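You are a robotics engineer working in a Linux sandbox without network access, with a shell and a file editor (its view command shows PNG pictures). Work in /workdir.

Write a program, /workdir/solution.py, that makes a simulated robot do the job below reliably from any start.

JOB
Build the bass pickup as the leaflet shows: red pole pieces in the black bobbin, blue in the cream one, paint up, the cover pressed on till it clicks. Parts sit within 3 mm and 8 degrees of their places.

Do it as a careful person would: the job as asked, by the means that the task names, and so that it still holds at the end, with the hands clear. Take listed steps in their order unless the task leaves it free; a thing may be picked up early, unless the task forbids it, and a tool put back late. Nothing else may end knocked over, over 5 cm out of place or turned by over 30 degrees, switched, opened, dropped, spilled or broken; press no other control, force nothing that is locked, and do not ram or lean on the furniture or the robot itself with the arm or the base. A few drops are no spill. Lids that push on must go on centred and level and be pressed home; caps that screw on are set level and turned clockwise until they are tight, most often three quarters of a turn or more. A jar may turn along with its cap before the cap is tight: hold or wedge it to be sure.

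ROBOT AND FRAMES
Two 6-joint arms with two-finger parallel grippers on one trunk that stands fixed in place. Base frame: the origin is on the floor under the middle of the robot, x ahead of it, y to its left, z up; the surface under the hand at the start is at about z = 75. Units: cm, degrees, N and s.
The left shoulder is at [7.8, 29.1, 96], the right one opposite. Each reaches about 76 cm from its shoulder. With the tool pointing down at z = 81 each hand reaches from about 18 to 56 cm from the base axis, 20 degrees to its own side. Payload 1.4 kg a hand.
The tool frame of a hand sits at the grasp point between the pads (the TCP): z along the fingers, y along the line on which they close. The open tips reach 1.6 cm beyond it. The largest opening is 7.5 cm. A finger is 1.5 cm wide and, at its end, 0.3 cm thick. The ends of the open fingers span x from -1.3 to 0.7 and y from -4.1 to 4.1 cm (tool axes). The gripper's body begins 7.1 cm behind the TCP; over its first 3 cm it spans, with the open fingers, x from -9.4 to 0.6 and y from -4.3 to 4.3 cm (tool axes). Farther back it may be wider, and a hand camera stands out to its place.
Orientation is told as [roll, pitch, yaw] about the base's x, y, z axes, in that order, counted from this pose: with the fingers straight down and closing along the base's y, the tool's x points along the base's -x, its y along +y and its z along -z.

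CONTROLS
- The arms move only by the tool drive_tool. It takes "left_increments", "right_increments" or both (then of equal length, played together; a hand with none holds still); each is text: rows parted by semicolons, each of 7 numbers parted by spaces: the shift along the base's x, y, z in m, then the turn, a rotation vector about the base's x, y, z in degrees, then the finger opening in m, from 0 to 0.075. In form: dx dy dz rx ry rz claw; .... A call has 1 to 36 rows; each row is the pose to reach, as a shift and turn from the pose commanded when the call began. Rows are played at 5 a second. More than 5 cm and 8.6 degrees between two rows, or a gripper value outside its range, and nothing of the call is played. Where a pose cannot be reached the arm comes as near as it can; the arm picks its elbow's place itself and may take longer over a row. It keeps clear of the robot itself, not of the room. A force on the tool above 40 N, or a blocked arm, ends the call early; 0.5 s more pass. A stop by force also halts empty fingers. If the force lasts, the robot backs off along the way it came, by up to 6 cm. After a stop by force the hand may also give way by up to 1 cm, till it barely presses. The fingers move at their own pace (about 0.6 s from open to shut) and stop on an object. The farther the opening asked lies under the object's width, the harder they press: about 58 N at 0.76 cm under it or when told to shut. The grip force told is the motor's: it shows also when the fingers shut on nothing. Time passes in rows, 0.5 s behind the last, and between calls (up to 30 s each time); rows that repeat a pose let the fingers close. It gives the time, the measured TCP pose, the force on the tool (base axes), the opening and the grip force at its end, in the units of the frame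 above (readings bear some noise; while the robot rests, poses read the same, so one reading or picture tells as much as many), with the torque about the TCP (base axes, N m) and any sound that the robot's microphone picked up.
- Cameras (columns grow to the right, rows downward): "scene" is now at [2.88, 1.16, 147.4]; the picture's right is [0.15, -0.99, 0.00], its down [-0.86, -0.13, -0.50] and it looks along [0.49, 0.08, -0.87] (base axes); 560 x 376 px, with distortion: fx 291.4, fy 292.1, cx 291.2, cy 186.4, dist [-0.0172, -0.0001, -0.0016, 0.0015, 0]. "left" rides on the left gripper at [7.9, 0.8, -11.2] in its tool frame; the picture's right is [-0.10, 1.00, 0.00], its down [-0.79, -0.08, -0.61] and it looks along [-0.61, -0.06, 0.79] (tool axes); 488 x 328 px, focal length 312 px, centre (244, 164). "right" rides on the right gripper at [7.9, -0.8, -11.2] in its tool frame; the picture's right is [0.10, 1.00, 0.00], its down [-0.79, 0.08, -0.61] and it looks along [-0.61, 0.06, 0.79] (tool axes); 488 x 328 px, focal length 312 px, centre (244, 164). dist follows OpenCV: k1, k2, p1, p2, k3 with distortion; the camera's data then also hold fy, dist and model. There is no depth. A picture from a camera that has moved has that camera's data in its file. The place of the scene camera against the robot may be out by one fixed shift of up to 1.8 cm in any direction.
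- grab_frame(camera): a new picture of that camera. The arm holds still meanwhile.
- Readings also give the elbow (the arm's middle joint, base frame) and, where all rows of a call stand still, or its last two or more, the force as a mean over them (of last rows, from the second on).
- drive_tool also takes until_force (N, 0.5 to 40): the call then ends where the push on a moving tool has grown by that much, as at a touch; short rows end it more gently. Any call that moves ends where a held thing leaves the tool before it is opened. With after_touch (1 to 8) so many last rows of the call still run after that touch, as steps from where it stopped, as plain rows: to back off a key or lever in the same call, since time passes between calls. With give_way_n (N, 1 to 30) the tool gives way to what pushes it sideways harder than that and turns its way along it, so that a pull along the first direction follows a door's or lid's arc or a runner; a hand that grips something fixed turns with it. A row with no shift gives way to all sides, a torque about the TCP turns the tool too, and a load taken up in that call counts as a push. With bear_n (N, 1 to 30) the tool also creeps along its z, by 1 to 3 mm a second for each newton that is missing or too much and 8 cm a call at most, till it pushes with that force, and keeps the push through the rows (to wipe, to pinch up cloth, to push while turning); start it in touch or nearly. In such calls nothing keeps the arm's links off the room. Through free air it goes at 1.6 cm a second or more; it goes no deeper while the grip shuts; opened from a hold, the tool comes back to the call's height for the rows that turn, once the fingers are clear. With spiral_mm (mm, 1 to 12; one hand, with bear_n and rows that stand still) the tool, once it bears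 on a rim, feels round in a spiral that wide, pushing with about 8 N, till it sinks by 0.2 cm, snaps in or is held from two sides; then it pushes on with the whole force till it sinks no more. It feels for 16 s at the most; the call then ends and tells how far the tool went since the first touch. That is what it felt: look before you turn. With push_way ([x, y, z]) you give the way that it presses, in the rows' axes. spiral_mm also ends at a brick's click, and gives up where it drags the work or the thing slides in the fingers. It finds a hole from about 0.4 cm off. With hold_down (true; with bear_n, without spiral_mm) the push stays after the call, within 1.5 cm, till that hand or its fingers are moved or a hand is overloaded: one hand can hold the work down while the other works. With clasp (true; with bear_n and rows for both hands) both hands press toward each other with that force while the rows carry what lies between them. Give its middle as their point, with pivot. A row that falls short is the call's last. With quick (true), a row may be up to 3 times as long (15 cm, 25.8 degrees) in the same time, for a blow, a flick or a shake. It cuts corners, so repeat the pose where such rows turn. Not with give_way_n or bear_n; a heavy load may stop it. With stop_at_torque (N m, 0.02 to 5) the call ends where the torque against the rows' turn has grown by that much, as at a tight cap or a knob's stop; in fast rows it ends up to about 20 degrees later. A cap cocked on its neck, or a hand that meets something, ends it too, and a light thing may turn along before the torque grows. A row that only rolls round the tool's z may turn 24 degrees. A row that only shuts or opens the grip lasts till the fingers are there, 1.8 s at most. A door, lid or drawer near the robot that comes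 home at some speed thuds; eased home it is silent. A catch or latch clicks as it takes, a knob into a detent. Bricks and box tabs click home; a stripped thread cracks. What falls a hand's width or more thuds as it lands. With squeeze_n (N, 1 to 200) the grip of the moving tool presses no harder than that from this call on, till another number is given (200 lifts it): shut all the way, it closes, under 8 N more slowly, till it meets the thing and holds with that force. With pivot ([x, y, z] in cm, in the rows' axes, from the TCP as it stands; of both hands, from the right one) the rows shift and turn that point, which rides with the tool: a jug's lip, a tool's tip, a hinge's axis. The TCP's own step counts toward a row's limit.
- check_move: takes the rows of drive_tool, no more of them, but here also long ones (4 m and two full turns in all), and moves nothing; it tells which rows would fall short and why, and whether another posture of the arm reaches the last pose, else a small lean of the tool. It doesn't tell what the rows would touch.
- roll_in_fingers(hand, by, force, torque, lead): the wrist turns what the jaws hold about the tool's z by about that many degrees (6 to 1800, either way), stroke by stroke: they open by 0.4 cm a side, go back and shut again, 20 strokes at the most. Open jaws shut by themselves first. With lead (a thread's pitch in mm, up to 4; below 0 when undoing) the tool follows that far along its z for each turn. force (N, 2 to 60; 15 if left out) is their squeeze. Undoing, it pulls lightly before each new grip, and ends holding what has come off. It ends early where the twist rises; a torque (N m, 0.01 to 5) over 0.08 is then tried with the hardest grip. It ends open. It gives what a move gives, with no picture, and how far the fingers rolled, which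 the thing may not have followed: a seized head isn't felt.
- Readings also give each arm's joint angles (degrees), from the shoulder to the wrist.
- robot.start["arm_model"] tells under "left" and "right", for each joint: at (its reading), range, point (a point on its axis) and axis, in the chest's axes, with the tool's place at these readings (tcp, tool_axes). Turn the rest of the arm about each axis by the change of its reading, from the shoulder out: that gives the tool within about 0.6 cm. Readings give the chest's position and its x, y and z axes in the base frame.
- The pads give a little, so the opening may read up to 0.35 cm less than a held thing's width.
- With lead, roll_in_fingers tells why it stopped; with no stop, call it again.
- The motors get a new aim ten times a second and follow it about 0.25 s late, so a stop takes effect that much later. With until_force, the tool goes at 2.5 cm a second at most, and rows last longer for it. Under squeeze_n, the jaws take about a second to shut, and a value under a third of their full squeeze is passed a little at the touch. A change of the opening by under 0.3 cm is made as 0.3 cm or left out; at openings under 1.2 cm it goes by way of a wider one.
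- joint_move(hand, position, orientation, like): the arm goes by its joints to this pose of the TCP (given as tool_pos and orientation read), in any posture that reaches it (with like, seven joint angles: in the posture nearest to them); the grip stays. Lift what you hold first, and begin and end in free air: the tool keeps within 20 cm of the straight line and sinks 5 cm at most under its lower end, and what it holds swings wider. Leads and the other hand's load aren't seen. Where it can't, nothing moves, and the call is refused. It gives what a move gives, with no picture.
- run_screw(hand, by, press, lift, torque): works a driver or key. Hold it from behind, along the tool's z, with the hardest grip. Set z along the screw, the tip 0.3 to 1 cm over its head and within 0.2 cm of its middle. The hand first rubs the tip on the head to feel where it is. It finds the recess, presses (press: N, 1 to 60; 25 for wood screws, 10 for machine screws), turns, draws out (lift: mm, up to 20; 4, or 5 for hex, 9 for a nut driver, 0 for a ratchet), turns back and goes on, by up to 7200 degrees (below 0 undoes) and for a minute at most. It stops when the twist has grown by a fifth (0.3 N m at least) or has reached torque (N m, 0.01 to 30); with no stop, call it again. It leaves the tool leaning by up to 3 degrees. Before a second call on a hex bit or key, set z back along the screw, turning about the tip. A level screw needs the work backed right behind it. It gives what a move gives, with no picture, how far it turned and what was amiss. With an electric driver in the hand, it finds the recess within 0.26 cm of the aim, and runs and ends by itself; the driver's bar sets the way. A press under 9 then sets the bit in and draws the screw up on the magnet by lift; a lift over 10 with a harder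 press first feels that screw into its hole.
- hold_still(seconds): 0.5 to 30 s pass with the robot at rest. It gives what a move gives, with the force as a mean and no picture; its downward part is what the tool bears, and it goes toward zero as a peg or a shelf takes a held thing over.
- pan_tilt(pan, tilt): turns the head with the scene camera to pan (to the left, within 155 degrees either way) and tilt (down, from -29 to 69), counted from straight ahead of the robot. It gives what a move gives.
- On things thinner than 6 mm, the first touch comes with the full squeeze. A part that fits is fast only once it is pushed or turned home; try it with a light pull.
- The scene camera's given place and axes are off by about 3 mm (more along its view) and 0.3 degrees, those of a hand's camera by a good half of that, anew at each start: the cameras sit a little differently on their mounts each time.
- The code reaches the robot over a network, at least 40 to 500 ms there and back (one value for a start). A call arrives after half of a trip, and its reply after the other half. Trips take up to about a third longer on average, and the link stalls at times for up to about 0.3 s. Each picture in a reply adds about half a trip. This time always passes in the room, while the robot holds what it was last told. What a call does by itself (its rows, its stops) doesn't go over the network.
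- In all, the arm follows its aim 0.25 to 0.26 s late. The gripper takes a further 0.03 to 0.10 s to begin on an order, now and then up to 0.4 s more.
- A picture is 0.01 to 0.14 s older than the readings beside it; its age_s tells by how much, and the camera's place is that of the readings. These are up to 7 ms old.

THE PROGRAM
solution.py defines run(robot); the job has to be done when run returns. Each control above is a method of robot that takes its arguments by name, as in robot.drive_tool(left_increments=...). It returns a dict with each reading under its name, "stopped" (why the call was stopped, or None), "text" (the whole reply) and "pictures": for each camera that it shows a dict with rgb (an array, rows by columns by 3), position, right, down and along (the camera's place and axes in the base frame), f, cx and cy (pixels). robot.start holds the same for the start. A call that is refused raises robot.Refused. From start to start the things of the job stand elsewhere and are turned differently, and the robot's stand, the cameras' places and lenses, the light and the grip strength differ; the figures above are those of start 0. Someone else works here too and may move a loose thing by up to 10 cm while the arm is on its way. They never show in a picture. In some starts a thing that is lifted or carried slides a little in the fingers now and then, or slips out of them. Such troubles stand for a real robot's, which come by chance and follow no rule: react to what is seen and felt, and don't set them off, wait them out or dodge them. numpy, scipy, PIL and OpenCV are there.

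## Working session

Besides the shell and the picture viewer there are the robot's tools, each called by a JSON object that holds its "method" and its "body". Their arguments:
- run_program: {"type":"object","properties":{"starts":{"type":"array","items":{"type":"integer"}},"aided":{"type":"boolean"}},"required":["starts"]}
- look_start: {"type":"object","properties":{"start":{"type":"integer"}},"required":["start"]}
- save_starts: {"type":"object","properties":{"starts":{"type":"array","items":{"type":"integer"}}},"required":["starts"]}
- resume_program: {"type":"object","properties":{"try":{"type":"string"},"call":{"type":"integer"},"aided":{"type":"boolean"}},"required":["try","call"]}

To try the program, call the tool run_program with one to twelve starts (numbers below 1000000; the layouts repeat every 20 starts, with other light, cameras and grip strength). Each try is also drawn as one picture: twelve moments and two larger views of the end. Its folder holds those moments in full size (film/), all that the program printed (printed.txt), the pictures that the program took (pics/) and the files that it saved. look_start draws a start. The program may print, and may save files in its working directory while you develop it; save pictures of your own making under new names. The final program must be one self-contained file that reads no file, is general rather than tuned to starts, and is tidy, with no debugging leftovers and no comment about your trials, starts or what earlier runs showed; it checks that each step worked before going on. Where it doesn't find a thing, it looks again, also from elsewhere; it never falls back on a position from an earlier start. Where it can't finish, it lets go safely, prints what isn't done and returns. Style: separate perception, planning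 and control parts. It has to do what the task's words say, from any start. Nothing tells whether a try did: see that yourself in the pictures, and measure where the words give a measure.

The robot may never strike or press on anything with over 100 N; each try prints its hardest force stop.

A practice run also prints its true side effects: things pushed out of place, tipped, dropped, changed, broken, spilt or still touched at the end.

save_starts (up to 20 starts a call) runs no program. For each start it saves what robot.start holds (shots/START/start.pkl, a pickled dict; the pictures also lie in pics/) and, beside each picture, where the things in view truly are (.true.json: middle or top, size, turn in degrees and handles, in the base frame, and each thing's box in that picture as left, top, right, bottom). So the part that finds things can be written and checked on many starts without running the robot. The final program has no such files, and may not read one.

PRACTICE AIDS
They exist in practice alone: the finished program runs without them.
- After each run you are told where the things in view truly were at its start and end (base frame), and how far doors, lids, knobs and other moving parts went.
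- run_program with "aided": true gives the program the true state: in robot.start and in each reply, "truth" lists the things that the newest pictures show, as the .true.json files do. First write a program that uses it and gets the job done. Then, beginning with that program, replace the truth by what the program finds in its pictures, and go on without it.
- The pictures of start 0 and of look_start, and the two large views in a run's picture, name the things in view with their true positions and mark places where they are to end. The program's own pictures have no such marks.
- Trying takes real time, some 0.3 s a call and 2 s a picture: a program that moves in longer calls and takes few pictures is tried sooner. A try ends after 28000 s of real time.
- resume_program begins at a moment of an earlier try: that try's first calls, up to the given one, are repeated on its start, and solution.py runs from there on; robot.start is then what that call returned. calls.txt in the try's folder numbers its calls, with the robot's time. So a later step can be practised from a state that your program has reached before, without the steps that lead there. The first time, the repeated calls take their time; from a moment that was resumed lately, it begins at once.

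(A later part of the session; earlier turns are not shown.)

```bash
cd /workdir && cat src/a_geometry.py src/b_shapes.py
```

```text
import contextlib
import copy
import functools
import itertools
import re
from dataclasses import dataclass

import cv2
import numpy as np
from scipy import ndimage, optimize
from scipy.spatial.transform import Rotation


class Trouble(Exception):
    """A step could not be done as planned."""


# ======================================================================================
# Geometry
# ======================================================================================

EX, EY, EZ = np.eye(3)
TOOL_DOWN = np.diag([-1.0, 1.0, -1.0])


def unit(v):
    return np.asarray(v, float) / np.linalg.norm(v)


def turn(vector):
    """Rotation matrix of a rotation vector (radians)."""
    return cv2.Rodrigues(np.asarray(vector, float))[0]


def turn_of(matrix):
    """Rotation vector (radians) of a rotation matrix."""
    return Rotation.from_matrix(matrix).as_rotvec()


def about(axis, degrees):
    return turn(np.asarray(axis) * np.radians(degrees))


def angle_between(a, b):
    return np.degrees(np.arccos(np.clip(unit(a) @ unit(b), -1, 1)))


def turn_onto(a, b):
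    """The smallest rotation that takes direction a to direction b."""
    axis = np.cross(unit(a), unit(b))
    size = np.linalg.norm(axis)
    if size < 1e-9:
        return np.eye(3) if np.dot(a, b) > 0 else about(unit(np.cross(a, [0.3, 0.5, 0.8])), 180)
    return about(axis / size, angle_between(a, b))


def tool_axes(yaw=0.0, pitch=0.0, roll=0.0):
    """Axes of a downward tool; with a negative pitch the fingers lean away from the camera."""
    return about(EZ, yaw) @ about(EY, pitch) @ about(EX, roll) @ TOOL_DOWN


class Pose:
    """A rigid placement: axes R and origin p."""

    def __init__(self, R=None, p=(0, 0, 0)):
        self.R = np.eye(3) if R is None else R
        self.p = np.asarray(p, float)

    def __call__(self, points):
        return np.asarray(points, float) @ self.R.T + self.p

    def __matmul__(self, other):
        return Pose(self.R @ other.R, self(other.p))

    @property
    def inv(self):
        return Pose(self.R.T, -self.p @ self.R)

    def shifted(self, shift):
        return Pose(self.R, self.p + shift)

    def nudged(self, twist):
        """Shifted by twist[:3] and turned about its own origin by twist[3:] (outer axes)."""
        return Pose(turn(twist[3:]) @ self.R, self.p + twist[:3])

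    def twist_to(self, other):
        return np.r_[other.p - self.p, turn_of(other.R @ self.R.T)]


def blend(a, b, share):
    return a.nudged(a.twist_to(b) * share)


def box_corners(low, high):
    return np.array([[x, y, z] for x in (low[0], high[0]) for y in (low[1], high[1])
                     for z in (low[2], high[2])], float)


def distance_to_segment(points, a, b):
    share = np.clip((points - a) @ (b - a) / ((b - a) @ (b - a)), 0, 1)
    return np.linalg.norm(points - a - np.outer(share, b - a), axis=1)


class Chain:
    """Kinematics of one arm, from the robot's own arm model."""

    MOVING = [0, 1, 3, 4, 5, 6]
    STRAIGHT_ELBOW = np.radians(13.8)

    def __init__(self, start, side):
        model = start["arm_model"][side]
        chest = np.asarray(start["chest position"], float)
        self.q0 = np.radians(model["at"])[self.MOVING]
        self.low, self.high = np.radians(model["range"])[self.MOVING].T
        self.low[2] = self.STRAIGHT_ELBOW
        self.points = np.array(model["point"])[self.MOVING] + chest
        self.axes = np.array([unit(a) for a in np.array(model["axis"])[self.MOVING]])
        axes = Rotation.from_matrix(np.transpose(model["tool_axes"])).as_matrix()
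        self.tool0 = Pose(axes, model["tcp"] + chest)

    def frames(self, q):
        """The tool's pose, and a point on and the direction of each joint's axis."""
        link, points, axes = Pose(), [], []
        for point, axis, change in zip(self.points, self.axes, q - self.q0):
            points.append(link(point))
            axes.append(link.R @ axis)
            R = turn(axis * change)
            link = link @ Pose(R, point - R @ point)
        return link @ self.tool0, np.array(points), np.array(axes)

    def pose(self, q):
        return self.frames(q)[0]

    def jacobian(self, q):
        tool, points, axes = self.frames(q)
        return tool, np.vstack([np.cross(axes, tool.p - points).T, axes.T])

    def solve(self, goal, seed=None):
        """Joint angles that put the tool at goal, or None."""
        q = self.seed(goal) if seed is None else np.array(seed)
        scale = np.array([1, 1, 1, 20, 20, 20.0])
        for _ in range(25):
            tool, J = self.jacobian(q)
            error = tool.twist_to(goal) * scale
            size = np.linalg.norm(error)
            if size < 1e-3:
                return q
            J = J * scale[:, None]
            step = np.linalg.solve(J.T @ J + min(1.0, size) * np.eye(6), J.T @ error)
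            q = q + step * min(1.0, 0.5 / np.abs(step).max())
            q[2] = max(q[2], self.STRAIGHT_ELBOW + 0.03)
        return None

    def seed(self, goal):
        reach = goal.p - self.points[0]
        azimuth = np.arctan2(reach[1], reach[0]) * self.axes[0][2]
        return np.r_[azimuth, np.radians([35, 80, 60, 90, 0])]

    def bend(self, q):
        """Degrees by which the elbow is bent."""
        return np.degrees(q[2] - self.STRAIGHT_ELBOW)

    def margin(self, q):
        """Degrees to the nearest end of a joint's range."""
        return np.degrees(min((q - self.low).min(), (self.high - q).min()))


# ======================================================================================
# Shapes of the parts (cm). A part's origin is the middle of its top face, its y runs
# along its length; the board's origin is on its top face, under the baseplate's middle.
# ======================================================================================

class Edges:
    """Sample points on edges, each with its direction. An edge of a wall also has the wall's
    outward direction and `drop`, the wall's height: positive at its top, negative at its foot."""

    def __init__(self, points, tangents, outward=0.0, drop=0.0):
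        self.points = np.asarray(points, float)
        self.tangents = np.broadcast_to(tangents, self.points.shape)
        self.outward = np.broadcast_to(outward, self.points.shape)
        self.drop = np.broadcast_to(drop, len(self.points))

    def __len__(self):
        return len(self.points)

    def __add__(self, other):
        return Edges(*(np.concatenate(pair) for pair in zip(self.fields(), other.fields())))

    def __radd__(self, zero):
        return self

    def __getitem__(self, keep):
        return Edges(*(field[keep] for field in self.fields()))

    def fields(self):
        return self.points, self.tangents, self.outward, self.drop

    def placed(self, pose):
        return Edges(pose(self.points), self.tangents @ pose.R.T, self.outward @ pose.R.T, self.drop)


def line(a, b, spacing, outward=0.0, drop=0.0):
    a, b = np.asarray(a, float), np.asarray(b, float)
    count = max(1, int(round(np.linalg.norm(b - a) / spacing)))
    along = (np.arange(count)[:, None] + 0.5) / count
    return Edges(a + along * (b - a), unit(b - a), outward, drop)


def rectangle(middle, half, spacing, drop):
    corners = [np.add(middle, [sx * half[0], sy * half[1], 0])
               for sx, sy in ((1, -1), (1, 1), (-1, 1), (-1, -1))]
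    return sum(line(a, b, spacing, np.cross(unit(b - a), EZ), drop)
               for a, b in zip(corners, corners[1:] + corners[:1]))


def slab(top, half, spacing, height):
    """The upper and lower edges of a block."""
    return rectangle(top, half, spacing, height) + rectangle(top - height * EZ, half, spacing, -height)


def circle(middle, radius, count):
    angle = np.arange(count) * 2 * np.pi / count
    radial = np.c_[np.cos(angle), np.sin(angle), np.zeros(count)]
    return Edges(np.add(middle, radius * radial), np.cross(EZ, radial))


TABLE_Z = 75.0
BOARD_HALF, BOARD_THICK = (10.5, 26.0), 1.0
RACK_AT = [(-5.8, 16.5), (-5.8, -16.5)]
RACK_HALF, RACK_TOP, RACK_PITCH, RACK_BORE = (1.1, 6.8), 0.8, 3.6, 0.48
PLATE_HALF, PLATE_TOP, TAB_HALF, TAB_END = (2.7, 5.0), 0.3, 0.7, 6.4
PIN_X, PIN_Y, PIN_TOP, SEAT = 1.2, 4.15, 1.8, 0.2
BOBBIN_HALF, BOBBIN_HIGH, FLANGE = (1.15, 4.6), 1.2, 0.17
BORE_Y, BORE_RADIUS, PIN_HOLE_RADIUS = 1.9 * np.array([-1.5, -0.5, 0.5, 1.5]), 0.5, 0.215
COVER_HALF, COVER_HIGH, COVER_BORE = (2.6, 4.85), 2.1, 0.55
POLE_RADIUS, POLE_LONG, PAINT_LONG = 0.47, 2.1, 1.21


def board_edges():
    edges = slab((0, 0, 0), BOARD_HALF, 0.8, BOARD_THICK)
    for x, y in RACK_AT:
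        edges += slab((x, y, RACK_TOP), RACK_HALF, 0.5, RACK_TOP)
        for k in (-1.5, -0.5, 0.5, 1.5):
            edges += circle((x, y + k * RACK_PITCH, RACK_TOP), RACK_BORE, 8)
    return edges


def plate_edges():
    plate, tabs = (rectangle((0, 0, PLATE_TOP), half, 0.2, 0) + rectangle((0, 0, 0), half, 0.4, -PLATE_TOP)
                   for half in (PLATE_HALF, (TAB_HALF, TAB_END)))
    return (plate[np.abs(plate.points[:, 0]) > TAB_HALF + 0.1]
            + tabs[np.abs(tabs.points[:, 1]) > PLATE_HALF[1] + 0.15])


def bobbin_edges():
    edges = rectangle((0, 0, 0), BOBBIN_HALF, 0.2, FLANGE)
    edges += rectangle((0, 0, -FLANGE), BOBBIN_HALF, 0.3, 2 * FLANGE - BOBBIN_HIGH)
    edges += rectangle((0, 0, FLANGE - BOBBIN_HIGH), BOBBIN_HALF, 0.4, -FLANGE)
    edges += rectangle((0, 0, -BOBBIN_HIGH), BOBBIN_HALF, 0.4, -BOBBIN_HIGH)
    edges += sum(circle((0, y, 0), BORE_RADIUS, 20) for y in BORE_Y)
    return edges + sum(circle((0, y, 0), PIN_HOLE_RADIUS, 10) for y in (-PIN_Y, PIN_Y))


def cover_edges():
    edges = slab((0, 0, 0), COVER_HALF, 0.25, COVER_HIGH)
    return edges + sum(circle((x, y, 0), COVER_BORE, 14) for x in (-PIN_X, PIN_X) for y in BORE_Y)


def pole_edges(eye):
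    """The outline of a pole piece, and the end of its paint, as seen from a point in its own frame."""
    bearing = np.arctan2(eye[1], eye[0])
    half = np.arccos(min(1.0, POLE_RADIUS / max(np.hypot(*eye[:2]), 1e-6)))
    edges = 0
    for depth, bevel, behind, count in ((0.025, 0.05, eye[2] > 0, 40), (PAINT_LONG, 0, False, 56),
                                        (POLE_LONG - 0.025, 0.05, eye[2] < -POLE_LONG, 20)):
        rim = circle((0, 0, -depth), POLE_RADIUS - bevel, count)
        edges += rim[rim.points[:, :2] @ unit(eye[:2]) * (-1 if behind else 1) > 0.1]
    for angle in (bearing - half, bearing + half):
        top = POLE_RADIUS * np.array([np.cos(angle), np.sin(angle), 0])
        edges += line(top - 0.1 * EZ, top - PAINT_LONG * EZ, 0.1)
        edges += line(top - PAINT_LONG * EZ, top - (POLE_LONG - 0.1) * EZ, 0.2)
    return edges


PLATE_EDGES, BOBBIN_EDGES, COVER_EDGES = plate_edges(), bobbin_edges(), cover_edges()
BOARD_EDGES = board_edges() + PLATE_EDGES

# One finger in the tool frame, with y counted outward from its gripping face.
TIP = np.array([0.1, 0.0, 1.6])
TIP_REACH = (0.58, 0.88)  # from TIP to the pad's corners toward the camera and away from it
FINGER = dict(near=(0.62, 0.0, 1.6), near_out=(0.62, 0.26, 1.6), far=(-0.45, 0.0, 1.6),
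              knee=(0.62, 0.74, -1.07), shoulder=(0.62, 2.09, -4.3), heel=(-4.9, 0.18, -3.5),
              root=(0.62, 2.7, -5.4), root_top=(0.62, 2.7, -7.1), back=(-8.5, 0.3, -7.1))
CAMERA_AT = {"left": (7.88, 0.77, -11.24), "right": (7.88, -0.77, -11.24)}


def finger_points(names, sign, opening):
    return np.array([FINGER[n] for n in names]) * [1, sign, 1] + [0, sign * opening / 2, 0]


def finger_edges(opening):
    pairs = [("near", "near_out", 0.09), ("near_out", "knee", 0.2), ("knee", "shoulder", 0.3),
             ("near", "far", 0.3), ("far", "heel", 0.6)]
    return sum(line(*finger_points(pair[:2], sign, opening), pair[2])
               for sign in (1, -1) for pair in pairs)
```

```bash
cd /workdir && cat src/g_planning.py
```

```text
# ======================================================================================
# Planning: grips, places and ways
# ======================================================================================

@dataclass
class Handling:
    """How a kind of part is gripped and brought into its place (cm)."""
    openings: tuple  # of the fingers on the way to the part, best first
    release: float   # of the fingers when they let go of it
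    depth: float     # of the finger tips below its top
    rim: float       # above its place, where it lands if it is off
    push: float      # below the rim, to try whether it goes in
    entered: float   # below the rim, where it must have gone in
    capture: float   # how far off it may be and still go in
    squeeze: float   # of the fingers (N)


HANDLING = {"pole": Handling((2.3, 1.7), 1.55, 0.85, BOBBIN_HIGH, 0.7, 0.28, 0.05, 40),
            "bobbin": Handling((4.6, 3.6, 2.95), 2.8, 0.7, PIN_TOP - SEAT, 0.55, 0.15, 0.1, 20),
            "cover": Handling((7.2, 6.6, 6.15), 6.0, 0.9, BOBBIN_HIGH, 0.6, 0.15, 0.08, 20)}
PITCH_RANGE = (-46, 41)
STANDS_UP_TO = 12


def slots():
    """The parts in their places, in the order of the leaflet."""
    rows = (("black", "red", PIN_X), ("cream", "blue", -PIN_X))
    return ([Part("bobbin", shade, Pose(None, (x, 0, SEAT + BOBBIN_HIGH))) for shade, _, x in rows]
            + [Part("pole", paint, Pose(None, (x, y * np.sign(x), SEAT + POLE_LONG)))
               for _, paint, x in rows for y in BORE_Y]
            + [Part("cover", "black", Pose(None, (0, 0, SEAT + COVER_HIGH)))])


def tip_at(point, axes):
    """The hand's pose that has the middle of its finger tips at a point."""
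    return Pose(axes, point - axes @ TIP)


def lowest_tip_at(point, yaw, pitch):
    """The hand's pose that has the lowest corner of its finger tips at the height of a point."""
    axes = tool_axes(yaw, pitch)
    return tip_at(point + TIP_REACH[pitch > 0] * abs(axes[2, 0]) * EZ, axes)


def by_the_ends(grasp):
    """Whether a pole piece is held along its length."""
    return abs(grasp.R[1, 2]) > 0.8


def upward(pose):
    """The way up along the fingers' faces."""
    return unit(EZ - pose.R[2, 1] * pose.R[:, 1])


# The robot stops a move that brings this outline of a hand into its deck, or near its arm's foot or upper arm.
DECK = Solid.between((-40, -43.3, 77.8), (16.55, 43.3, 86.9))
FOOT_RADIUS, UPPER_ARM_RADIUS = 4.6, 4.95
HAND_OUTLINE = np.array([(x, y * side, z) for side in (1, 0, -1) for x, y, z in (
    (0.6, 3.8, 1.6), (0.6, 5, -2), (-4, 5, -2), (0.6, 6.2, -5.8), (-5, 6.2, -5.6), (-9, 6.2, -5.4), (-9, 5.8, -7.8),
    (-1.8, 6.3, -7.5), (4, 3, -11), (8.4, 1.4, -11.3), (9.6, 1.6, -13.2), (0, 3, -16))])


def room_to_body(chain, q):
    tool, (foot, shoulder, elbow, *_), _ = chain.frames(q)
    points = tool(HAND_OUTLINE)
    return min(DECK.distance(points).min(),
               distance_to_segment(points, foot - 7 * EZ, foot + 2 * EZ).min() - FOOT_RADIUS,
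               distance_to_segment(points, shoulder, elbow).min() - UPPER_ARM_RADIUS)


def comfort(hand, poses):
    """How freely the arm can take these poses: the least distance of a joint from its limit in
    degrees, or of the hand from the robot's body in millimetres. Negative if out of reach."""
    least, q = 90.0, None
    for pose in poses:
        q = hand.joints_for(pose, q)
        if q is None:
            return -90.0
        least = min(least, hand.chain.margin(q), hand.chain.bend(q) - 16, 10 * room_to_body(hand.chain, q) + 5)
    return least


def viewpoint(hand, point, distance, axes):
    """The hand's pose that shows a point in the picture's middle column, clear of the fingers."""
    return Pose(axes, point - axes @ hand.model.mount(distance * unit([0, -0.3, 1])))


def sees(hand, pose, point, solids):
    """Whether the hand's camera has a free view of a point, past solids and the robot's deck."""
    eye = pose(hand.model.mount.p)
    return in_sight(point[None] + 0.3 * EZ, eye, solids)[0] and in_sight(point[None], eye, [hand.deck], 0.8)[0]


def bearing(hand, point):
    """The yaw at which the arm reaches straight out to a point."""
    reach = np.asarray(point) - hand.calibration.board.inv(hand.chain.points[0])
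    return np.degrees(np.arctan2(reach[1], reach[0]))


def cheapest(options, *extra_costs):
    """The option (cost, ...) whose cost plus extra costs is least, with that sum as its cost; or None."""
    best, least = None, np.inf
    for cost, *option in sorted(options, key=lambda o: o[0]):
        for extra_cost in extra_costs:
            if cost < least:
                cost += extra_cost(*option)
        if cost < least:
            best, least = (cost, *option), cost
    return best


class Planner:
    """Chooses among poses of the hands. A `grasp` is the pose of a part in the hand's frame."""

    SPOTS = [np.array([x, y, 0.0]) for x in (-7, -4.5, -2, 1, 4, 7) for y in np.arange(-22.5, 23, 2.5)]
    # Ways, as their cost and how far they bow from the straight line; None moves the joints evenly.
    BOWS = [(0, (0, 0, 0)), (3, (-3, 0, 0)), (4, None), (7, (-7, 0, 0)), (10, (4, 0, 3))]

    def __init__(self, scene, hands):
        self.scene, self.hands = scene, hands
        self.failures = []

    def strain(self, hand, pose, opening, part, rise=3.5):
        """The cost of working at a pose: more where the camera's view is blocked or work has failed
        before, and infinite if the hand doesn't fit there or can't reach it."""
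        up = upward(pose)
        gap = self.scene.clearance([pose.shifted(up * h) for h in (0, 0.7, 1.5, 3)], opening, [part])
        ease = comfort(hand, [pose.shifted(up * h) for h in (0, rise / 2, rise)]) if gap > 0.04 else -1
        if ease < 4:
            return np.inf
        twists = [pose.twist_to(failed) for other, failed in self.failures if other is hand]
        failed = sum(np.linalg.norm(t[:3]) < 4 and np.linalg.norm(t[3:]) < np.radians(18) for t in twists)
        blind = not sees(hand, pose, pose(TIP), self.scene.around(part))
        return 0.6 * max(0, 25 - ease) + 2 * max(0, 12 - ease) + 30 * max(0, 0.4 - gap) + 15 * failed + 25 * blind

    def grips(self, hand, part):
        """Poses of the hand around a part, as (cost, hand, pose, opening)."""
        handling, ahead = HANDLING[part.kind], bearing(hand, part.middle)
        if part.kind != "pole":
            poses = self.block_grips(part, handling)
        elif abs(part.tilt - 90) > 70:
            top = part.middle + POLE_LONG / 2 * EZ
            poses = [(0.3 * abs(pitch) + 0.04 * abs(yaw) + 40 * less,
                      lowest_tip_at(top + (less - handling.depth) * EZ, ahead + yaw, pitch))
                     for yaw in range(-105, 106, 15) for pitch in (0, -10, -20, -28, -35, -43, 12, 24, 35)
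                     for less in (0, 0.2)]
        else:
            poses = [(8 * abs(along - 0.7) + 40 * less + 0.5 * max(0, -25 - pitch),
                      lowest_tip_at(part.pose((0, 0, -along)) + (less - 0.39) * EZ, part.heading + yaw, pitch))
                     for yaw in (0, 180) for pitch in range(-43, 39, 3)
                     for along in (0.45, 0.7, 1.0, 1.3) for less in (0, 0.15)]
        return [(0.15 * abs(ahead) + cost + narrow, hand, pose, opening) for cost, pose in poses
                for narrow, opening in zip(np.linspace(0, 6, len(handling.openings)), handling.openings)]

    @staticmethod
    def end_grips(hand, part):
        """Grips on the two ends of a lying pole piece, for one that lies against something."""
        axis = part.pose.R[:, 2]
        for side, pitch, aside, height in itertools.product((1, -1), (0, 15, -15, 30, -30), (0, 0.3, -0.3), (-0.3, -0.05)):
            level = lowest_tip_at(aside * unit(np.cross(axis, EZ)) + height * EZ, part.heading + 90 * side, pitch)
            pose = Pose(turn_onto(axis * [1, 1, 0], axis), part.middle) @ level
            yield 30 + 0.3 * abs(pitch) + 20 * (abs(aside) + height), hand, pose, POLE_LONG + 1.0

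    @staticmethod
    def block_grips(part, handling):
        """Grips across a bobbin or cover. The hand may lean a little against it, or stay more upright
        than a tilted one, with the tips below both outer corners. The cover is best taken nearer
        to the camera's end, so that the baseplate shows beyond it."""
        nearer = 1.5 * (part.kind == "cover")
        roll = np.degrees(np.arcsin(part.pose.R[2, 0]))
        slope = np.degrees(np.arcsin(part.pose.R[2, 1]))
        for lean in np.sign(roll) * np.arange(0, min(abs(roll) + 3, 39), 6) if abs(roll) > 3 else (0, 4, -4):
            frame, back = Pose(part.pose.R @ about(EY, lean), part.middle), abs(lean)
            corner = (about(EY, -back) @ (part.half * [-1, 0, 1]))[2]
            depth = max(handling.depth - 0.25 * (back > 4), 0.5) - corner - 0.15 * (back > 12)
            for along, yaw, pitch, less in itertools.product((0, 1.5, -1.5, 3, -3), (90, -90),
                                                             (0, -10, -20, -30, 12, 24), (0, 0.2)[:2 - (back > 12)]):
                yield ((3 + 2 * nearer) * abs(along + nearer * np.sign(yaw)) + 0.3 * abs(pitch) + 2 * back + 25 * less
                       + 0.1 * abs(pitch - slope * np.sign(yaw)),
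                       frame @ lowest_tip_at(np.array([0, along, less - depth]), yaw, pitch))

    def release_height(self, pose, slot, part):
        """How far above its place a part has to be let go to keep the fingers clear."""
        handling = HANDLING[slot.kind]
        for height in np.arange(0.1, handling.rim - 0.5, 0.1):
            if self.scene.clearance([pose.shifted(EZ * height)], handling.release, [part]) > 0.12:
                return height
        return None

    def insertion(self, hand, part, grasp, slot):
        """The best way to put a gripped part in its place: (cost, the part's pose there), or None."""
        handling, ahead = HANDLING[slot.kind], bearing(hand, slot.pose.p)
        if angle_between(grasp.R[:, 2], -EZ) > 36 or abs(grasp.R[1, 2]) > 0.14:
            return None
        if slot.kind == "pole":
            upright = turn_onto(TOOL_DOWN @ grasp.R[:, 2], EZ) @ TOOL_DOWN @ grasp.R
            options = [(0.04 * abs(yaw), Pose(about(EZ, ahead + yaw) @ upright, slot.pose.p))
                       for yaw in range(-90, 91, 15)]
        else:
            options = [(0.0, Pose(about(EZ, yaw), slot.pose.p)) for yaw in (0, 180)]

        def strain(goal):
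            pose = (goal @ grasp.inv).shifted(EZ * (handling.rim - 0.55))
            return 2 * self.strain(hand, pose, handling.release, part, 3.0)
        return cheapest(options, strain)

    def pressing(self, part, point):
        """A pose in which closed finger tips stand on a point of a part: (cost, hand, pose), or None."""
        options = [(0.1 * abs(yaw - bearing(hand, point)) + 0.1 * abs(bearing(hand, point)) + 0.7 * abs(pitch), hand,
                    lowest_tip_at(point, yaw, pitch))
                   for hand in self.hands for yaw in range(-90, 91, 15) for pitch in (0, -8, -16, -24)]
        return cheapest(options, lambda hand, pose: self.strain(hand, pose.shifted(EZ * 0.6), 0, part, 2.0))

    def direct(self, part, slot):
        """A grip with which the part can go straight to its place: (cost, hand, pose, opening), or None."""
        known = {}

        def strain(hand, pose, opening):
            grasp = pose.inv @ part.pose
            key = (hand.side, *np.round(grasp.R[:, 2], 2), *np.round(grasp.p, 1))
            if key not in known:
                known[key] = self.insertion(hand, part, grasp, slot)
            return known[key][0] + self.strain(hand, pose, opening, part) if known[key] else np.inf
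        return cheapest([g for hand in self.hands for g in self.grips(hand, part)], strain)

    @staticmethod
    def standing_pitch(grasp):
        """The pitch of the hand at which a gripped part is upright."""
        return np.degrees(np.arctan2(grasp.R[0, 2], -grasp.R[2, 2]))

    def left_tilt(self, grasp):
        """How far from upright a gripped part stays when the hand pitches as far as it can."""
        pitch = self.standing_pitch(grasp)
        return 90 if by_the_ends(grasp) else abs(pitch - np.clip(pitch, *PITCH_RANGE))

    def raising(self, part):
        """A grip with which a lying pole piece can be stood up, or None."""
        options = [(cost + 3 * self.left_tilt(pose.inv @ part.pose), hand, pose, opening)
                   for h in self.hands for cost, hand, pose, opening in self.grips(h, part)
                   if self.left_tilt(pose.inv @ part.pose) < STANDS_UP_TO - 1]
        return cheapest(options, lambda hand, pose, opening: self.strain(hand, pose, opening, part, 2.5))

    def any_grip(self, part):
        options = [(cost + 0.2 * angle_between(pose.R[:, 2], -EZ), hand, pose, opening)
                   for h in self.hands for cost, hand, pose, opening in self.grips(h, part)]
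        if part.kind == "pole" and part.tilt > 160:
            options = [option for option in options if angle_between(option[2].R[:, 2], -EZ) > 15]
        if part.kind == "pole" and abs(part.tilt - 90) < 25:
            options += [grip for hand in self.hands for grip in self.end_grips(hand, part)]
        return cheapest(options, lambda hand, pose, opening: self.strain(hand, pose, opening, part, 2.5))

    def grip(self, part, slot):
        """The best grip on a part: one for a slot if there is any, else one to set it down with."""
        plan = slot and self.direct(part, slot)
        if plan:
            return plan
        plan = (part.kind == "pole" and self.raising(part)) or self.any_grip(part)
        return plan and (plan[0] + 40, *plan[1:])

    def set_down(self, hand, part, grasp):
        """Where to put a gripped part on the board for a new grip: upright if the hand can turn it
        that far, else lying so that it can be stood up from there. Gives the part's pose, or None."""
        wanted = self.standing_pitch(grasp)
        stands = part.kind != "pole" or self.left_tilt(grasp) < STANDS_UP_TO
        if not stands:
            wanted = 0 if by_the_ends(grasp) else wanted - 90 * np.sign(wanted)
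        pitch = np.clip(wanted, *PITCH_RANGE)
        pitches = [p for p in (pitch, pitch - 3 * np.sign(pitch), pitch - 6 * np.sign(pitch))
                   if abs(p - wanted) < (STANDS_UP_TO + 1 if stands else 58)]
        others = [solid for solid in self.scene.solids([part]) if solid not in SUPPORTS[:2]]
        options = []
        for spot in self.SPOTS:
            room = min(solid.distance(spot + 0.3 * EZ) for solid in others)
            ahead = bearing(hand, spot)
            if room > part.half[0] + 0.9:
                cost = 4 * max(0, 4 - room) + 0.25 * np.linalg.norm(spot - part.middle) + 0.2 * np.linalg.norm(spot)
                options += [(cost + 2 * abs(p - wanted) + (0 if stands else 0.2 * abs(abs(yaw) - 80)), spot,
                             tool_axes(ahead + yaw, p) @ grasp.R) for yaw in range(-105, 106, 15) for p in pitches]

        def placed(spot, R):
            if part.kind != "pole":
                R = turn_onto(R[:, 2], EZ) @ R if abs(grasp.R[1, 2]) < 0.14 else R
            moved = part.at(Pose(R, spot + R[:, 2] * part.half[2]))
            return moved.at(moved.pose.shifted(-EZ * moved.solid().surface()[:, 2].min()))

        def strain(spot, R):
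            moved = placed(spot, R)
            points = moved.solid().surface()
            if (np.abs(points[:, :2]) > np.subtract(BOARD_HALF, 0.5)).any() or min(
                    solid.distance(points).min() for solid in others) < 0.8:
                return np.inf
            return self.strain(hand, moved.pose @ grasp.inv, hand.loosened, part, 2.5)

        def outlook(spot, R):
            if stands:
                return 0
            real, part.pose = part.pose, placed(spot, turn_onto(R[:, 2], R[:, 2] * [1, 1, 0]) @ R).pose
            plan, part.pose = self.raising(part), real
            return 0.5 * max(0, plan[0] - 35) if plan else 25
        best = cheapest(options, strain, outlook)
        return best and placed(*best[1:]).pose

    def dropping(self, hand):
        """A pose of the hand over the clearest spot of the board that it reaches."""
        others = [solid for solid in self.scene.solids([hand.load]) if solid not in SUPPORTS[:2]]
        options = [(-min(solid.distance(spot + 0.3 * EZ) for solid in others), tip_at(spot + 3.5 * EZ, tool_axes(yaw)))
                   for spot in self.SPOTS for yaw in bearing(hand, spot) + np.array([0, 45, -45])]
        best = cheapest(options, lambda pose: self.strain(hand, pose.shifted(-2.5 * EZ), hand.loosened, hand.load))
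        if best is None:
            raise Trouble(f"no room for the {hand.load}")
        return best[1]

    def view(self, hand, point, distance, yaw, pitch):
        """The pose nearest to a wanted one from which the hand's camera shows a point, or None."""
        options = [(abs(more_yaw) / 2.5 + abs(more_pitch) + 2 * abs(farther),
                    viewpoint(hand, point, distance + farther, tool_axes(yaw + more_yaw, pitch + more_pitch)))
                   for more_yaw in (0, 15, -15, 30, -30, 50, -50, 75, -75)
                   for more_pitch in (0, -8, 8, -16, 16, -26, 26, -38) for farther in (0, -4, 5)]
        for _, pose in sorted(options, key=lambda option: option[0]):
            if (sees(hand, pose, point, SUPPORTS[:2]) and self.scene.clearance([pose], hand.FULL_OPENING) > 2.0
                    and comfort(hand, [pose]) > 10 and self.route(hand, pose, hand.FULL_OPENING)):
                return pose
        return None

    def route(self, hand, goal, opening):
        """Poses that take the hand through free air from above where it is to above a goal, or None."""
        start, board = hand.pose, hand.calibration.board.inv
        but, carried = ([hand.load], hand.load.at(hand.grasp).solid().surface()) if hand.load else ([], None)
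        ease_now, ease_then = comfort(hand, [start]), comfort(hand, [goal])
        shares = np.linspace(0, 1, 31)

        def lack(ease):
            return np.inf if ease < min(0, ease_now - 2) else max(0, min(12, ease_now, ease_then) - 2 - ease)

        def tightness(gap):
            return 25 * max(0, 1.3 - gap) if gap > 0.25 else np.inf

        @functools.cache
        def ends(rise):
            height = min(start(TIP)[2], goal(TIP)[2]) + rise
            return [pose.shifted(upward(pose) * max(0, height - pose(TIP)[2])) for pose in (start, goal)]

        @functools.cache
        def poses(rise, bow):
            first, last = ends(rise)
            q_first, q_last = hand.joints_for(first), hand.joints_for(last)
            swung = [board @ hand.model.hand(q_first + (q_last - q_first) * s) for s in shares]
            if bow is None:
                return swung
            aside = np.outer(np.sqrt(np.abs(np.sin(np.pi * shares))), bow)
            tips = first(TIP) + np.outer(shares, last(TIP) - first(TIP)) + aside
            return [tip_at(tip, pose.R) for tip, pose in zip(tips, swung)]

        best = cheapest([(rise + cost, rise, bow) for rise in (0, 1, 2, 3, 4.5, 6, 8, 11, 16, 22) for cost, bow in self.BOWS],
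                        lambda rise, _: max(lack(comfort(hand, [blend(end, top, s) for s in (0.3, 0.6, 1)]))
                                            for end, top in zip((start, goal), ends(rise))),
                        lambda *way: tightness(self.scene.clearance(poses(*way), opening, but, carried)),
                        lambda *way: 2 * lack(comfort(hand, poses(*way))))
        return best and poses(*best[1:])
```

```bash
cd /workdir && cat src/h_control.py src/i_workshop.py
```

```text
# ======================================================================================
# Control: one hand
# ======================================================================================

def paced(poses, step):
    """Rows along a chain of poses, about `step` cm or 2.5 * step degrees apart, that begin and end gently."""
    twists = np.array([a.twist_to(b) for a, b in zip(poses, poses[1:])])
    lengths = np.maximum(np.linalg.norm(twists[:, :3], axis=1) / step,
                         np.degrees(np.linalg.norm(twists[:, 3:], axis=1)) / min(2.5 * step, 6))
    marks = np.r_[0, np.cumsum(lengths + 1e-6)]
    share = np.linspace(0, 1, int(marks[-1]) + 2)[1:]
    places = np.interp((share + share * share * (3 - 2 * share)) / 2 * marks[-1], marks, np.arange(len(poses)))
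    return [poses[k].nudged(twists[k] * (place - k))
            for place in places for k in [min(int(place), len(twists) - 1)]]


class Hand:
    """An arm with its gripper and camera. Poses are true poses in the board's frame, apart from
    commands, which are in the robot's own terms."""

    FULL_OPENING = 7.5
    STIFFNESS = 10.0  # N for each cm of lag
    TRAIL = np.array([0, 0, -0.2, 0, 0, 0])
    WIGGLE = np.radians([1.2, 0, 0, 0, 1.5, 1.5])

    def __init__(self, robot, side, calibration):
        self.robot, self.side, self.calibration = robot, side, calibration
        self.model = calibration.arms[side]
        self.chain = self.model.chain
        self.q = self.chain.q0
        self.opening = self.FULL_OPENING
        self.correction, self.trim = np.zeros(6), self.TRAIL
        self.load = self.grasp = self.aim = None
        self.parked = self.calibrated = self.clicked = False
        self.read(robot.start)
        self.command = self.measured

    def read(self, reply):
        self.reply = reply
        self.clicked |= bool(re.search("snap|click", str(reply.get("heard"))))
        axes = Rotation.from_euler("xyz", reply[f"{self.side}_orientation"], degrees=True)
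        self.measured = Pose(axes.as_matrix() @ TOOL_DOWN, reply[f"{self.side}_tool_pos"])
        self.width = reply[f"{self.side}_grip_width"]
        self.upthrust = reply[f"{self.side}_wrist_force"][2]
        self.update_joints(self.measured)

    def update_joints(self, tool):
        read = np.radians(self.reply[f"{self.side}_joint angles"])[Chain.MOVING]
        q = self.chain.solve(tool, read)
        self.q = read if q is None else q

    @property
    def pose(self):
        """Where the hand is, going by the readings and the last picture."""
        return (self.calibration.board.inv @ self.model.hand(self.q)).nudged(self.correction)

    @property
    def deck(self):
        return DECK.placed(self.calibration.board.inv)

    @property
    def lag(self):
        """How far the hand stays above its command."""
        return self.measured.p[2] - self.command.p[2]

    @property
    def push(self):
        """About how hard the hand presses down."""
        return self.lag * self.STIFFNESS

    @property
    def holds(self):
        """Whether the fingers are kept apart by about as much as their load is wide."""
        return self.opening == 0 and self.width > 2 * self.load.half[0] - 0.4

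    @property
    def loosened(self):
        """An opening that frees what the fingers hold."""
        return min(self.width + 1.3, self.FULL_OPENING)

    def locate(self, camera):
        self.correction = np.zeros(6)
        self.correction = self.pose.twist_to(camera @ self.model.camera_on_hand().inv)

    def joints_for(self, goal, seed=None):
        return self.model.readings_for(self.calibration.board @ goal, seed)

    def commands_for(self, goals):
        commands, q = [], self.q
        for goal in goals:
            q = self.joints_for(goal, q)
            if q is None or self.chain.margin(q) < -1:
                raise Trouble(f"the {self.side} hand can't reach there")
            commands.append(self.chain.pose(q))
        return commands

    def play(self, commands, openings=None, **options):
        """Plays commands as rows; raises Trouble if they are cut short."""
        openings = np.broadcast_to(self.opening if openings is None else openings, len(commands))
        self.parked = False
        for first in range(0, len(commands), 36):
            rows = []
            for command, width in zip(commands[first:first + 36], openings[first:]):
                twist = self.command.twist_to(command)
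                rows.append(" ".join(f"{v:.6f}" for v in (*twist[:3] / 100, *np.degrees(twist[3:]), width / 100)))
            try:
                self.read(self.robot.drive_tool(**{f"{self.side}_increments": ";".join(rows)}, **options))
            except self.robot.Refused as refusal:
                raise Trouble(f"a move was refused: {refusal}")
            self.command, self.opening = command, width
            if "out of reach" in self.reply["text"]:
                self.command = self.measured.nudged(self.TRAIL)
                raise Trouble(f"the {self.side} hand fell short of its goal")
            if "commanded pose is now" in self.reply["text"]:
                self.command = self.measured
            if self.reply["stopped"]:
                raise Trouble(f"the {self.side} hand was stopped: {self.reply['stopped']}")

    def sweep(self, q_goal):
        """Takes the joints evenly to q_goal."""
        q_now = self.chain.solve(self.command, self.q)
        q_now = self.q if q_now is None else q_now
        poses = [self.chain.pose(q_now + (q_goal - q_now) * s) for s in np.linspace(0, 1, 21)]
        self.play(paced([self.command] + poses[1:], 3.2) + poses[-1:])

    def rows_along(self, route, goal):
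        """Rows that rise to a route, follow it and come down on a goal."""
        *route, goal = self.commands_for(route + [goal])
        rows = paced([self.command, route[0]], 1.0)
        return len(rows), rows + paced(route, 2.0 if self.load else 3.0) + paced([route[-1], goal], 1.2)

    def shift(self, shift, step=0.7):
        self.play(paced([self.command, self.command.shifted(self.calibration.board.R @ shift)], step))

    def descend(self, aim, lift, beyond=0.0):
        """Rises to `lift` above a pose, shakes the upright joints to one side of their friction,
        and comes down on the pose, so that it lands alike each time; then goes on by `beyond`."""
        self.aim, up, goal = aim, upward(aim), aim.nudged(self.trim)
        heights = np.r_[lift, np.arange(0.7, lift - 0.2, 0.45)[::-1], 0.4, 0.2, 0.05, 0.05]
        heights = np.r_[heights, -np.linspace(0, beyond, 5)[1:], -beyond] if beyond else np.r_[heights[:-2], 0, 0]
        top, *down = self.commands_for([goal.shifted(up * h) for h in heights])
        rows = [self.command.shifted(up * max(0, (top.p - self.command.p) @ up))]
        aside = self.chain.pose(self.chain.solve(top, self.q) + self.WIGGLE)
        self.play(paced([self.command] + rows, 0.8) + rows + paced(rows + [aside], 2.5) + [aside, top, top] + down)

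    def learn(self, aim, gain=1.0):
        """Corrects later descents by how far the hand is from its aim."""
        self.trim = self.trim + gain * self.pose.twist_to(aim)
        if np.linalg.norm(self.trim[:3]) > 2.0:
            raise Trouble(f"the {self.side} hand doesn't follow its aim")

    def grip(self, squeeze):
        self.play([self.command] * 6, 0, squeeze_n=squeeze)

    def release(self, opening):
        self.load = None
        self.play([self.command] * 4, opening)

    def snap(self):
        """A new picture with the robot's own parts masked out, placed by the readings."""
        picture = Picture(self.robot.grab_frame(camera=self.side)["pictures"][self.side])
        self.update_joints(picture.camera @ self.model.read_mount.inv)
        picture.camera = self.pose @ self.model.camera_on_hand()
        return picture.without(self.model.fingers(self.width)).behind(self.deck)
# ======================================================================================
# Control: getting about and looking
# ======================================================================================

class Workshop:
    """Both hands and what they know of the table."""

    # Views of the left half, as x and y of the point in view, distance, yaw and pitch.
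    SURVEY = [(-9, 12, 31, 0, 8), (-9, 27, 31, 0, 8), (0, 27, 31, 0, 2), (9, 25, 31, 0, -4), (9, 9, 31, -15, -4),
              (0, 9, 31, -15, 2), (0, 2, 26, -85, 0), (-2, 17, 27, -60, -12), (-1, 20, 28, 65, 0)]
    SEARCH = [(-6, 36, 28, 20, 12), (4, 36, 28, 20, 8), (12, 32, 26, 60, 0), (12, 18, 24, 75, 0), (11, 20, 24, -75, 0),
              (11, 6, 24, -80, 0), (-9, 20, 24, -75, 10), (-9, 3, 24, -80, 10), (0, 0, 22, -20, 20)]

    def __init__(self, robot):
        self.robot = robot
        self.calibration = Calibration(robot.start)
        self.hands = [Hand(robot, side, self.calibration) for side in SIDES]
        self.scene = Scene()
        self.planner = Planner(self.scene, self.hands)
        self.volume = Volume()
        self.board_found = False

    @staticmethod
    def outward(hand):
        return 1 if hand.side == "left" else -1

    def go_high(self, hand, position, pitch=0.0):
        """Moves high above the table to a place given in the robot's own terms, if it can."""
        x, y, z = position
        q = hand.chain.solve(Pose(tool_axes(0, pitch), (x, y * self.outward(hand), z)))
        if q is not None and hand.chain.margin(q) > 1:
            hand.sweep(q)

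    def park(self, hand):
        if hand.parked:
            return
        if hand.calibrated:
            self.travel(hand, self.calibration.board.inv @ Pose(tool_axes(), (22, 42 * self.outward(hand), 100)))
        else:
            self.go_high(hand, (22, 42, 100))
        hand.parked = True

    def travel(self, hand, goal, opening=None):
        """Takes the hand to a pose through free air, with the other hand out of the way."""
        if self.board_found and goal.p[2] < 22:
            self.park(self.hands[hand is self.hands[0]])
        opening = hand.opening if opening is None else opening
        route = self.planner.route(hand, goal, max(opening, hand.opening, hand.width))
        if route is None:
            raise Trouble(f"no free way for the {hand.side} hand")
        rising, rows = hand.rows_along(route, goal)
        hand.correction, hand.trim = np.zeros(6), hand.TRAIL
        hand.play(rows, [hand.opening] * rising + [opening] * (len(rows) - rising))

    def look(self, hand):
        """A new picture, placed by the landmarks in it. What the hand holds is measured anew;
        an empty hand's calibration is improved."""
        picture = hand.snap()
        if hand.load:
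            self.measure_grasp(hand, picture)
        loose = [part.solid() for part in self.scene.parts if not part.fitted]
        fit = self.calibration.observe(hand.side, picture.hiding(loose, 3), hand.q,
                                       self.scene.landmarks(picture.camera.p), learn=not hand.load)
        if np.linalg.norm(picture.camera.p - fit.camera.p) > 0.4 or not fit.good: say('LOOK', fit.matched, fit.shown, tw(picture.camera.twist_to(fit.camera)))
        if fit.good:
            picture.camera = fit.camera
        hand.locate(picture.camera)
        if hand.load:
            hand.load.pose = hand.pose @ hand.grasp
        return picture

    @staticmethod
    def measure_grasp(hand, picture):
        """Finds the held part in the fingers, also if it has slid."""
        frame = picture.camera @ hand.model.camera_on_hand().inv
        held = hand.load.at(frame @ hand.grasp)
        steady = follow(held, picture, (0.06, 0.02, 0.03, 0.3, 0.3, 0.4), (), frame, True)
        slid = follow(held, picture, (0.3, 0.05, 0.35, 1 if held.kind == "pole" else 5, 8, 2), (), frame, True)
        fit = slid if slid.score > steady.score + 6 + 0.05 * slid.shown else steady
        if ALL or fit is slid or fit.share < 0.6 or np.abs(fit.x[:3]).max() > 0.05: say('grasp', 'SLID' * (fit is slid), tw(fit.x), fit.matched, fit.shown, round(getattr(fit, 'paint', 0), 2), round(steady.score), round(slid.score), tw(slid.x), hand.width)
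        if not hand.holds or not fit.seen:
            raise Trouble(f"the {hand.load} isn't in the fingers as it should be")
        hand.load.pose, hand.grasp = fit.pose, frame.inv @ fit.pose

    def find_board(self, hand):
        """Looks for a rack from high up, and begins the arm's calibration on it."""
        places = [((x, y, 98), pitch) for y in (18, 11, 24) for x, pitch in ((28, 4), (21, 8), (35, 0))]
        if self.board_found:
            x, y, _ = self.calibration.board(RACK_AT[SIDES.index(hand.side)] + (0,))
            places.insert(0, ((x - 2, abs(y), 98), 0))
        for number, (position, pitch) in enumerate(places):
            self.go_high(hand, position, pitch)
            picture = Picture(self.robot.grab_frame(camera=hand.side)["pictures"][hand.side])
            hand.update_joints(picture.camera @ hand.model.read_mount.inv)
            if number == 0:
                hand.model.measure_mount([Picture(self.robot.start["pictures"][hand.side]), picture], hand.width)
            picture = picture.without(hand.model.fingers(hand.width))
            fits = [self.calibration.match(hand.side, picture, hand.q, guess)
                    for guess in self.calibration.guesses(hand.side, picture, hand.q)]
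            fit = max(fits, key=lambda f: f.matched - 0.4 * f.shown, default=None)
            if fit and fit.share > 0.7 and fit.matched > 90:
                self.calibration.update(hand.side, fit.x, fit.information)
                self.board_found = hand.calibrated = True
                return
        raise Trouble(f"the {hand.side} camera doesn't find the work board")

    def views(self, hand, shots):
        """Pictures of points, each from about a distance, yaw and pitch, as far as the hand can go there."""
        pictures = []
        for shot in shots:
            pose = self.planner.view(hand, *shot)
            if pose:
                self.travel(hand, pose, hand.FULL_OPENING)
                pictures.append(self.look(hand))
        return pictures

    def survey(self, hand, shots):
        """Pictures of this hand's half of the table, from which the arm is calibrated as well."""
        if not hand.calibrated:
            self.park(self.hands[hand is self.hands[0]])
            self.find_board(hand)
        side = self.outward(hand)
        return self.views(hand, [(np.array([x, y * side, 0]), distance, yaw * side, pitch)
                                 for x, y, distance, yaw, pitch in shots])

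    def close_views(self, point, distance=22, sides=((-75, 8), (0, 12), (75, 8))):
        """Pictures of a point from several sides (yaw and pitch), by the nearer hand."""
        hand = min(self.hands, key=lambda h: np.linalg.norm(self.calibration.board(point) - h.chain.points[0]))
        return self.views(hand, [(point, distance, bearing(hand, point) + yaw, pitch) for yaw, pitch in sides])

    def take_stock(self, wanted):
        """Finds the wanted parts on the table anew, and looks from elsewhere for those that don't show."""
        pictures = []
        for shots in (self.SURVEY, self.SEARCH):
            for hand in self.hands:
                pictures += self.survey(hand, shots)
            self.scene.parts[:] = [part for part in self.scene.parts if part.fitted]
            if all([self.identify(slot, pictures) for slot in sorted(wanted, key=lambda s: -s.half[0])]):
                break

    def identify(self, like, pictures):
        """Adds one more part of a kind to the scene, with closer looks where it is doubtful."""
        part = self.find(like, pictures)
        for _ in range(2):
            if part and part.sureness < 0.6 and like.kind != "pole":
                pictures += self.close_views(part.middle)
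                part = self.find(like, pictures, part.pose)
        if part and part.sureness > 0.4:
            self.scene.parts.append(part)
            say('found', str(part), part.middle, round(part.tilt), float(part.sureness))
        return part in self.scene.parts

    def find(self, like, pictures, *expected):
        if like.kind == "pole":
            return find_pole(like.colour, pictures, self.scene, self.volume)
        return find_block(like.kind, pictures, self.scene, self.volume, expected)

    def inspect(self, part):
        """Measures from close by how a loose part lies."""
        pictures = self.close_views(part.middle)
        self.scene.parts.remove(part)
        found = self.find(part, pictures, part.pose)
        if not found or found.colour != part.colour or found.sureness < 0.45:
            raise Trouble(f"the {part} isn't where it was")
        say('inspected', str(part), found.middle, found.middle - part.middle, round(found.tilt), found.pose.R[:, 2], float(found.sureness))
        found.sureness = 1.0
        self.scene.parts.append(found)
```

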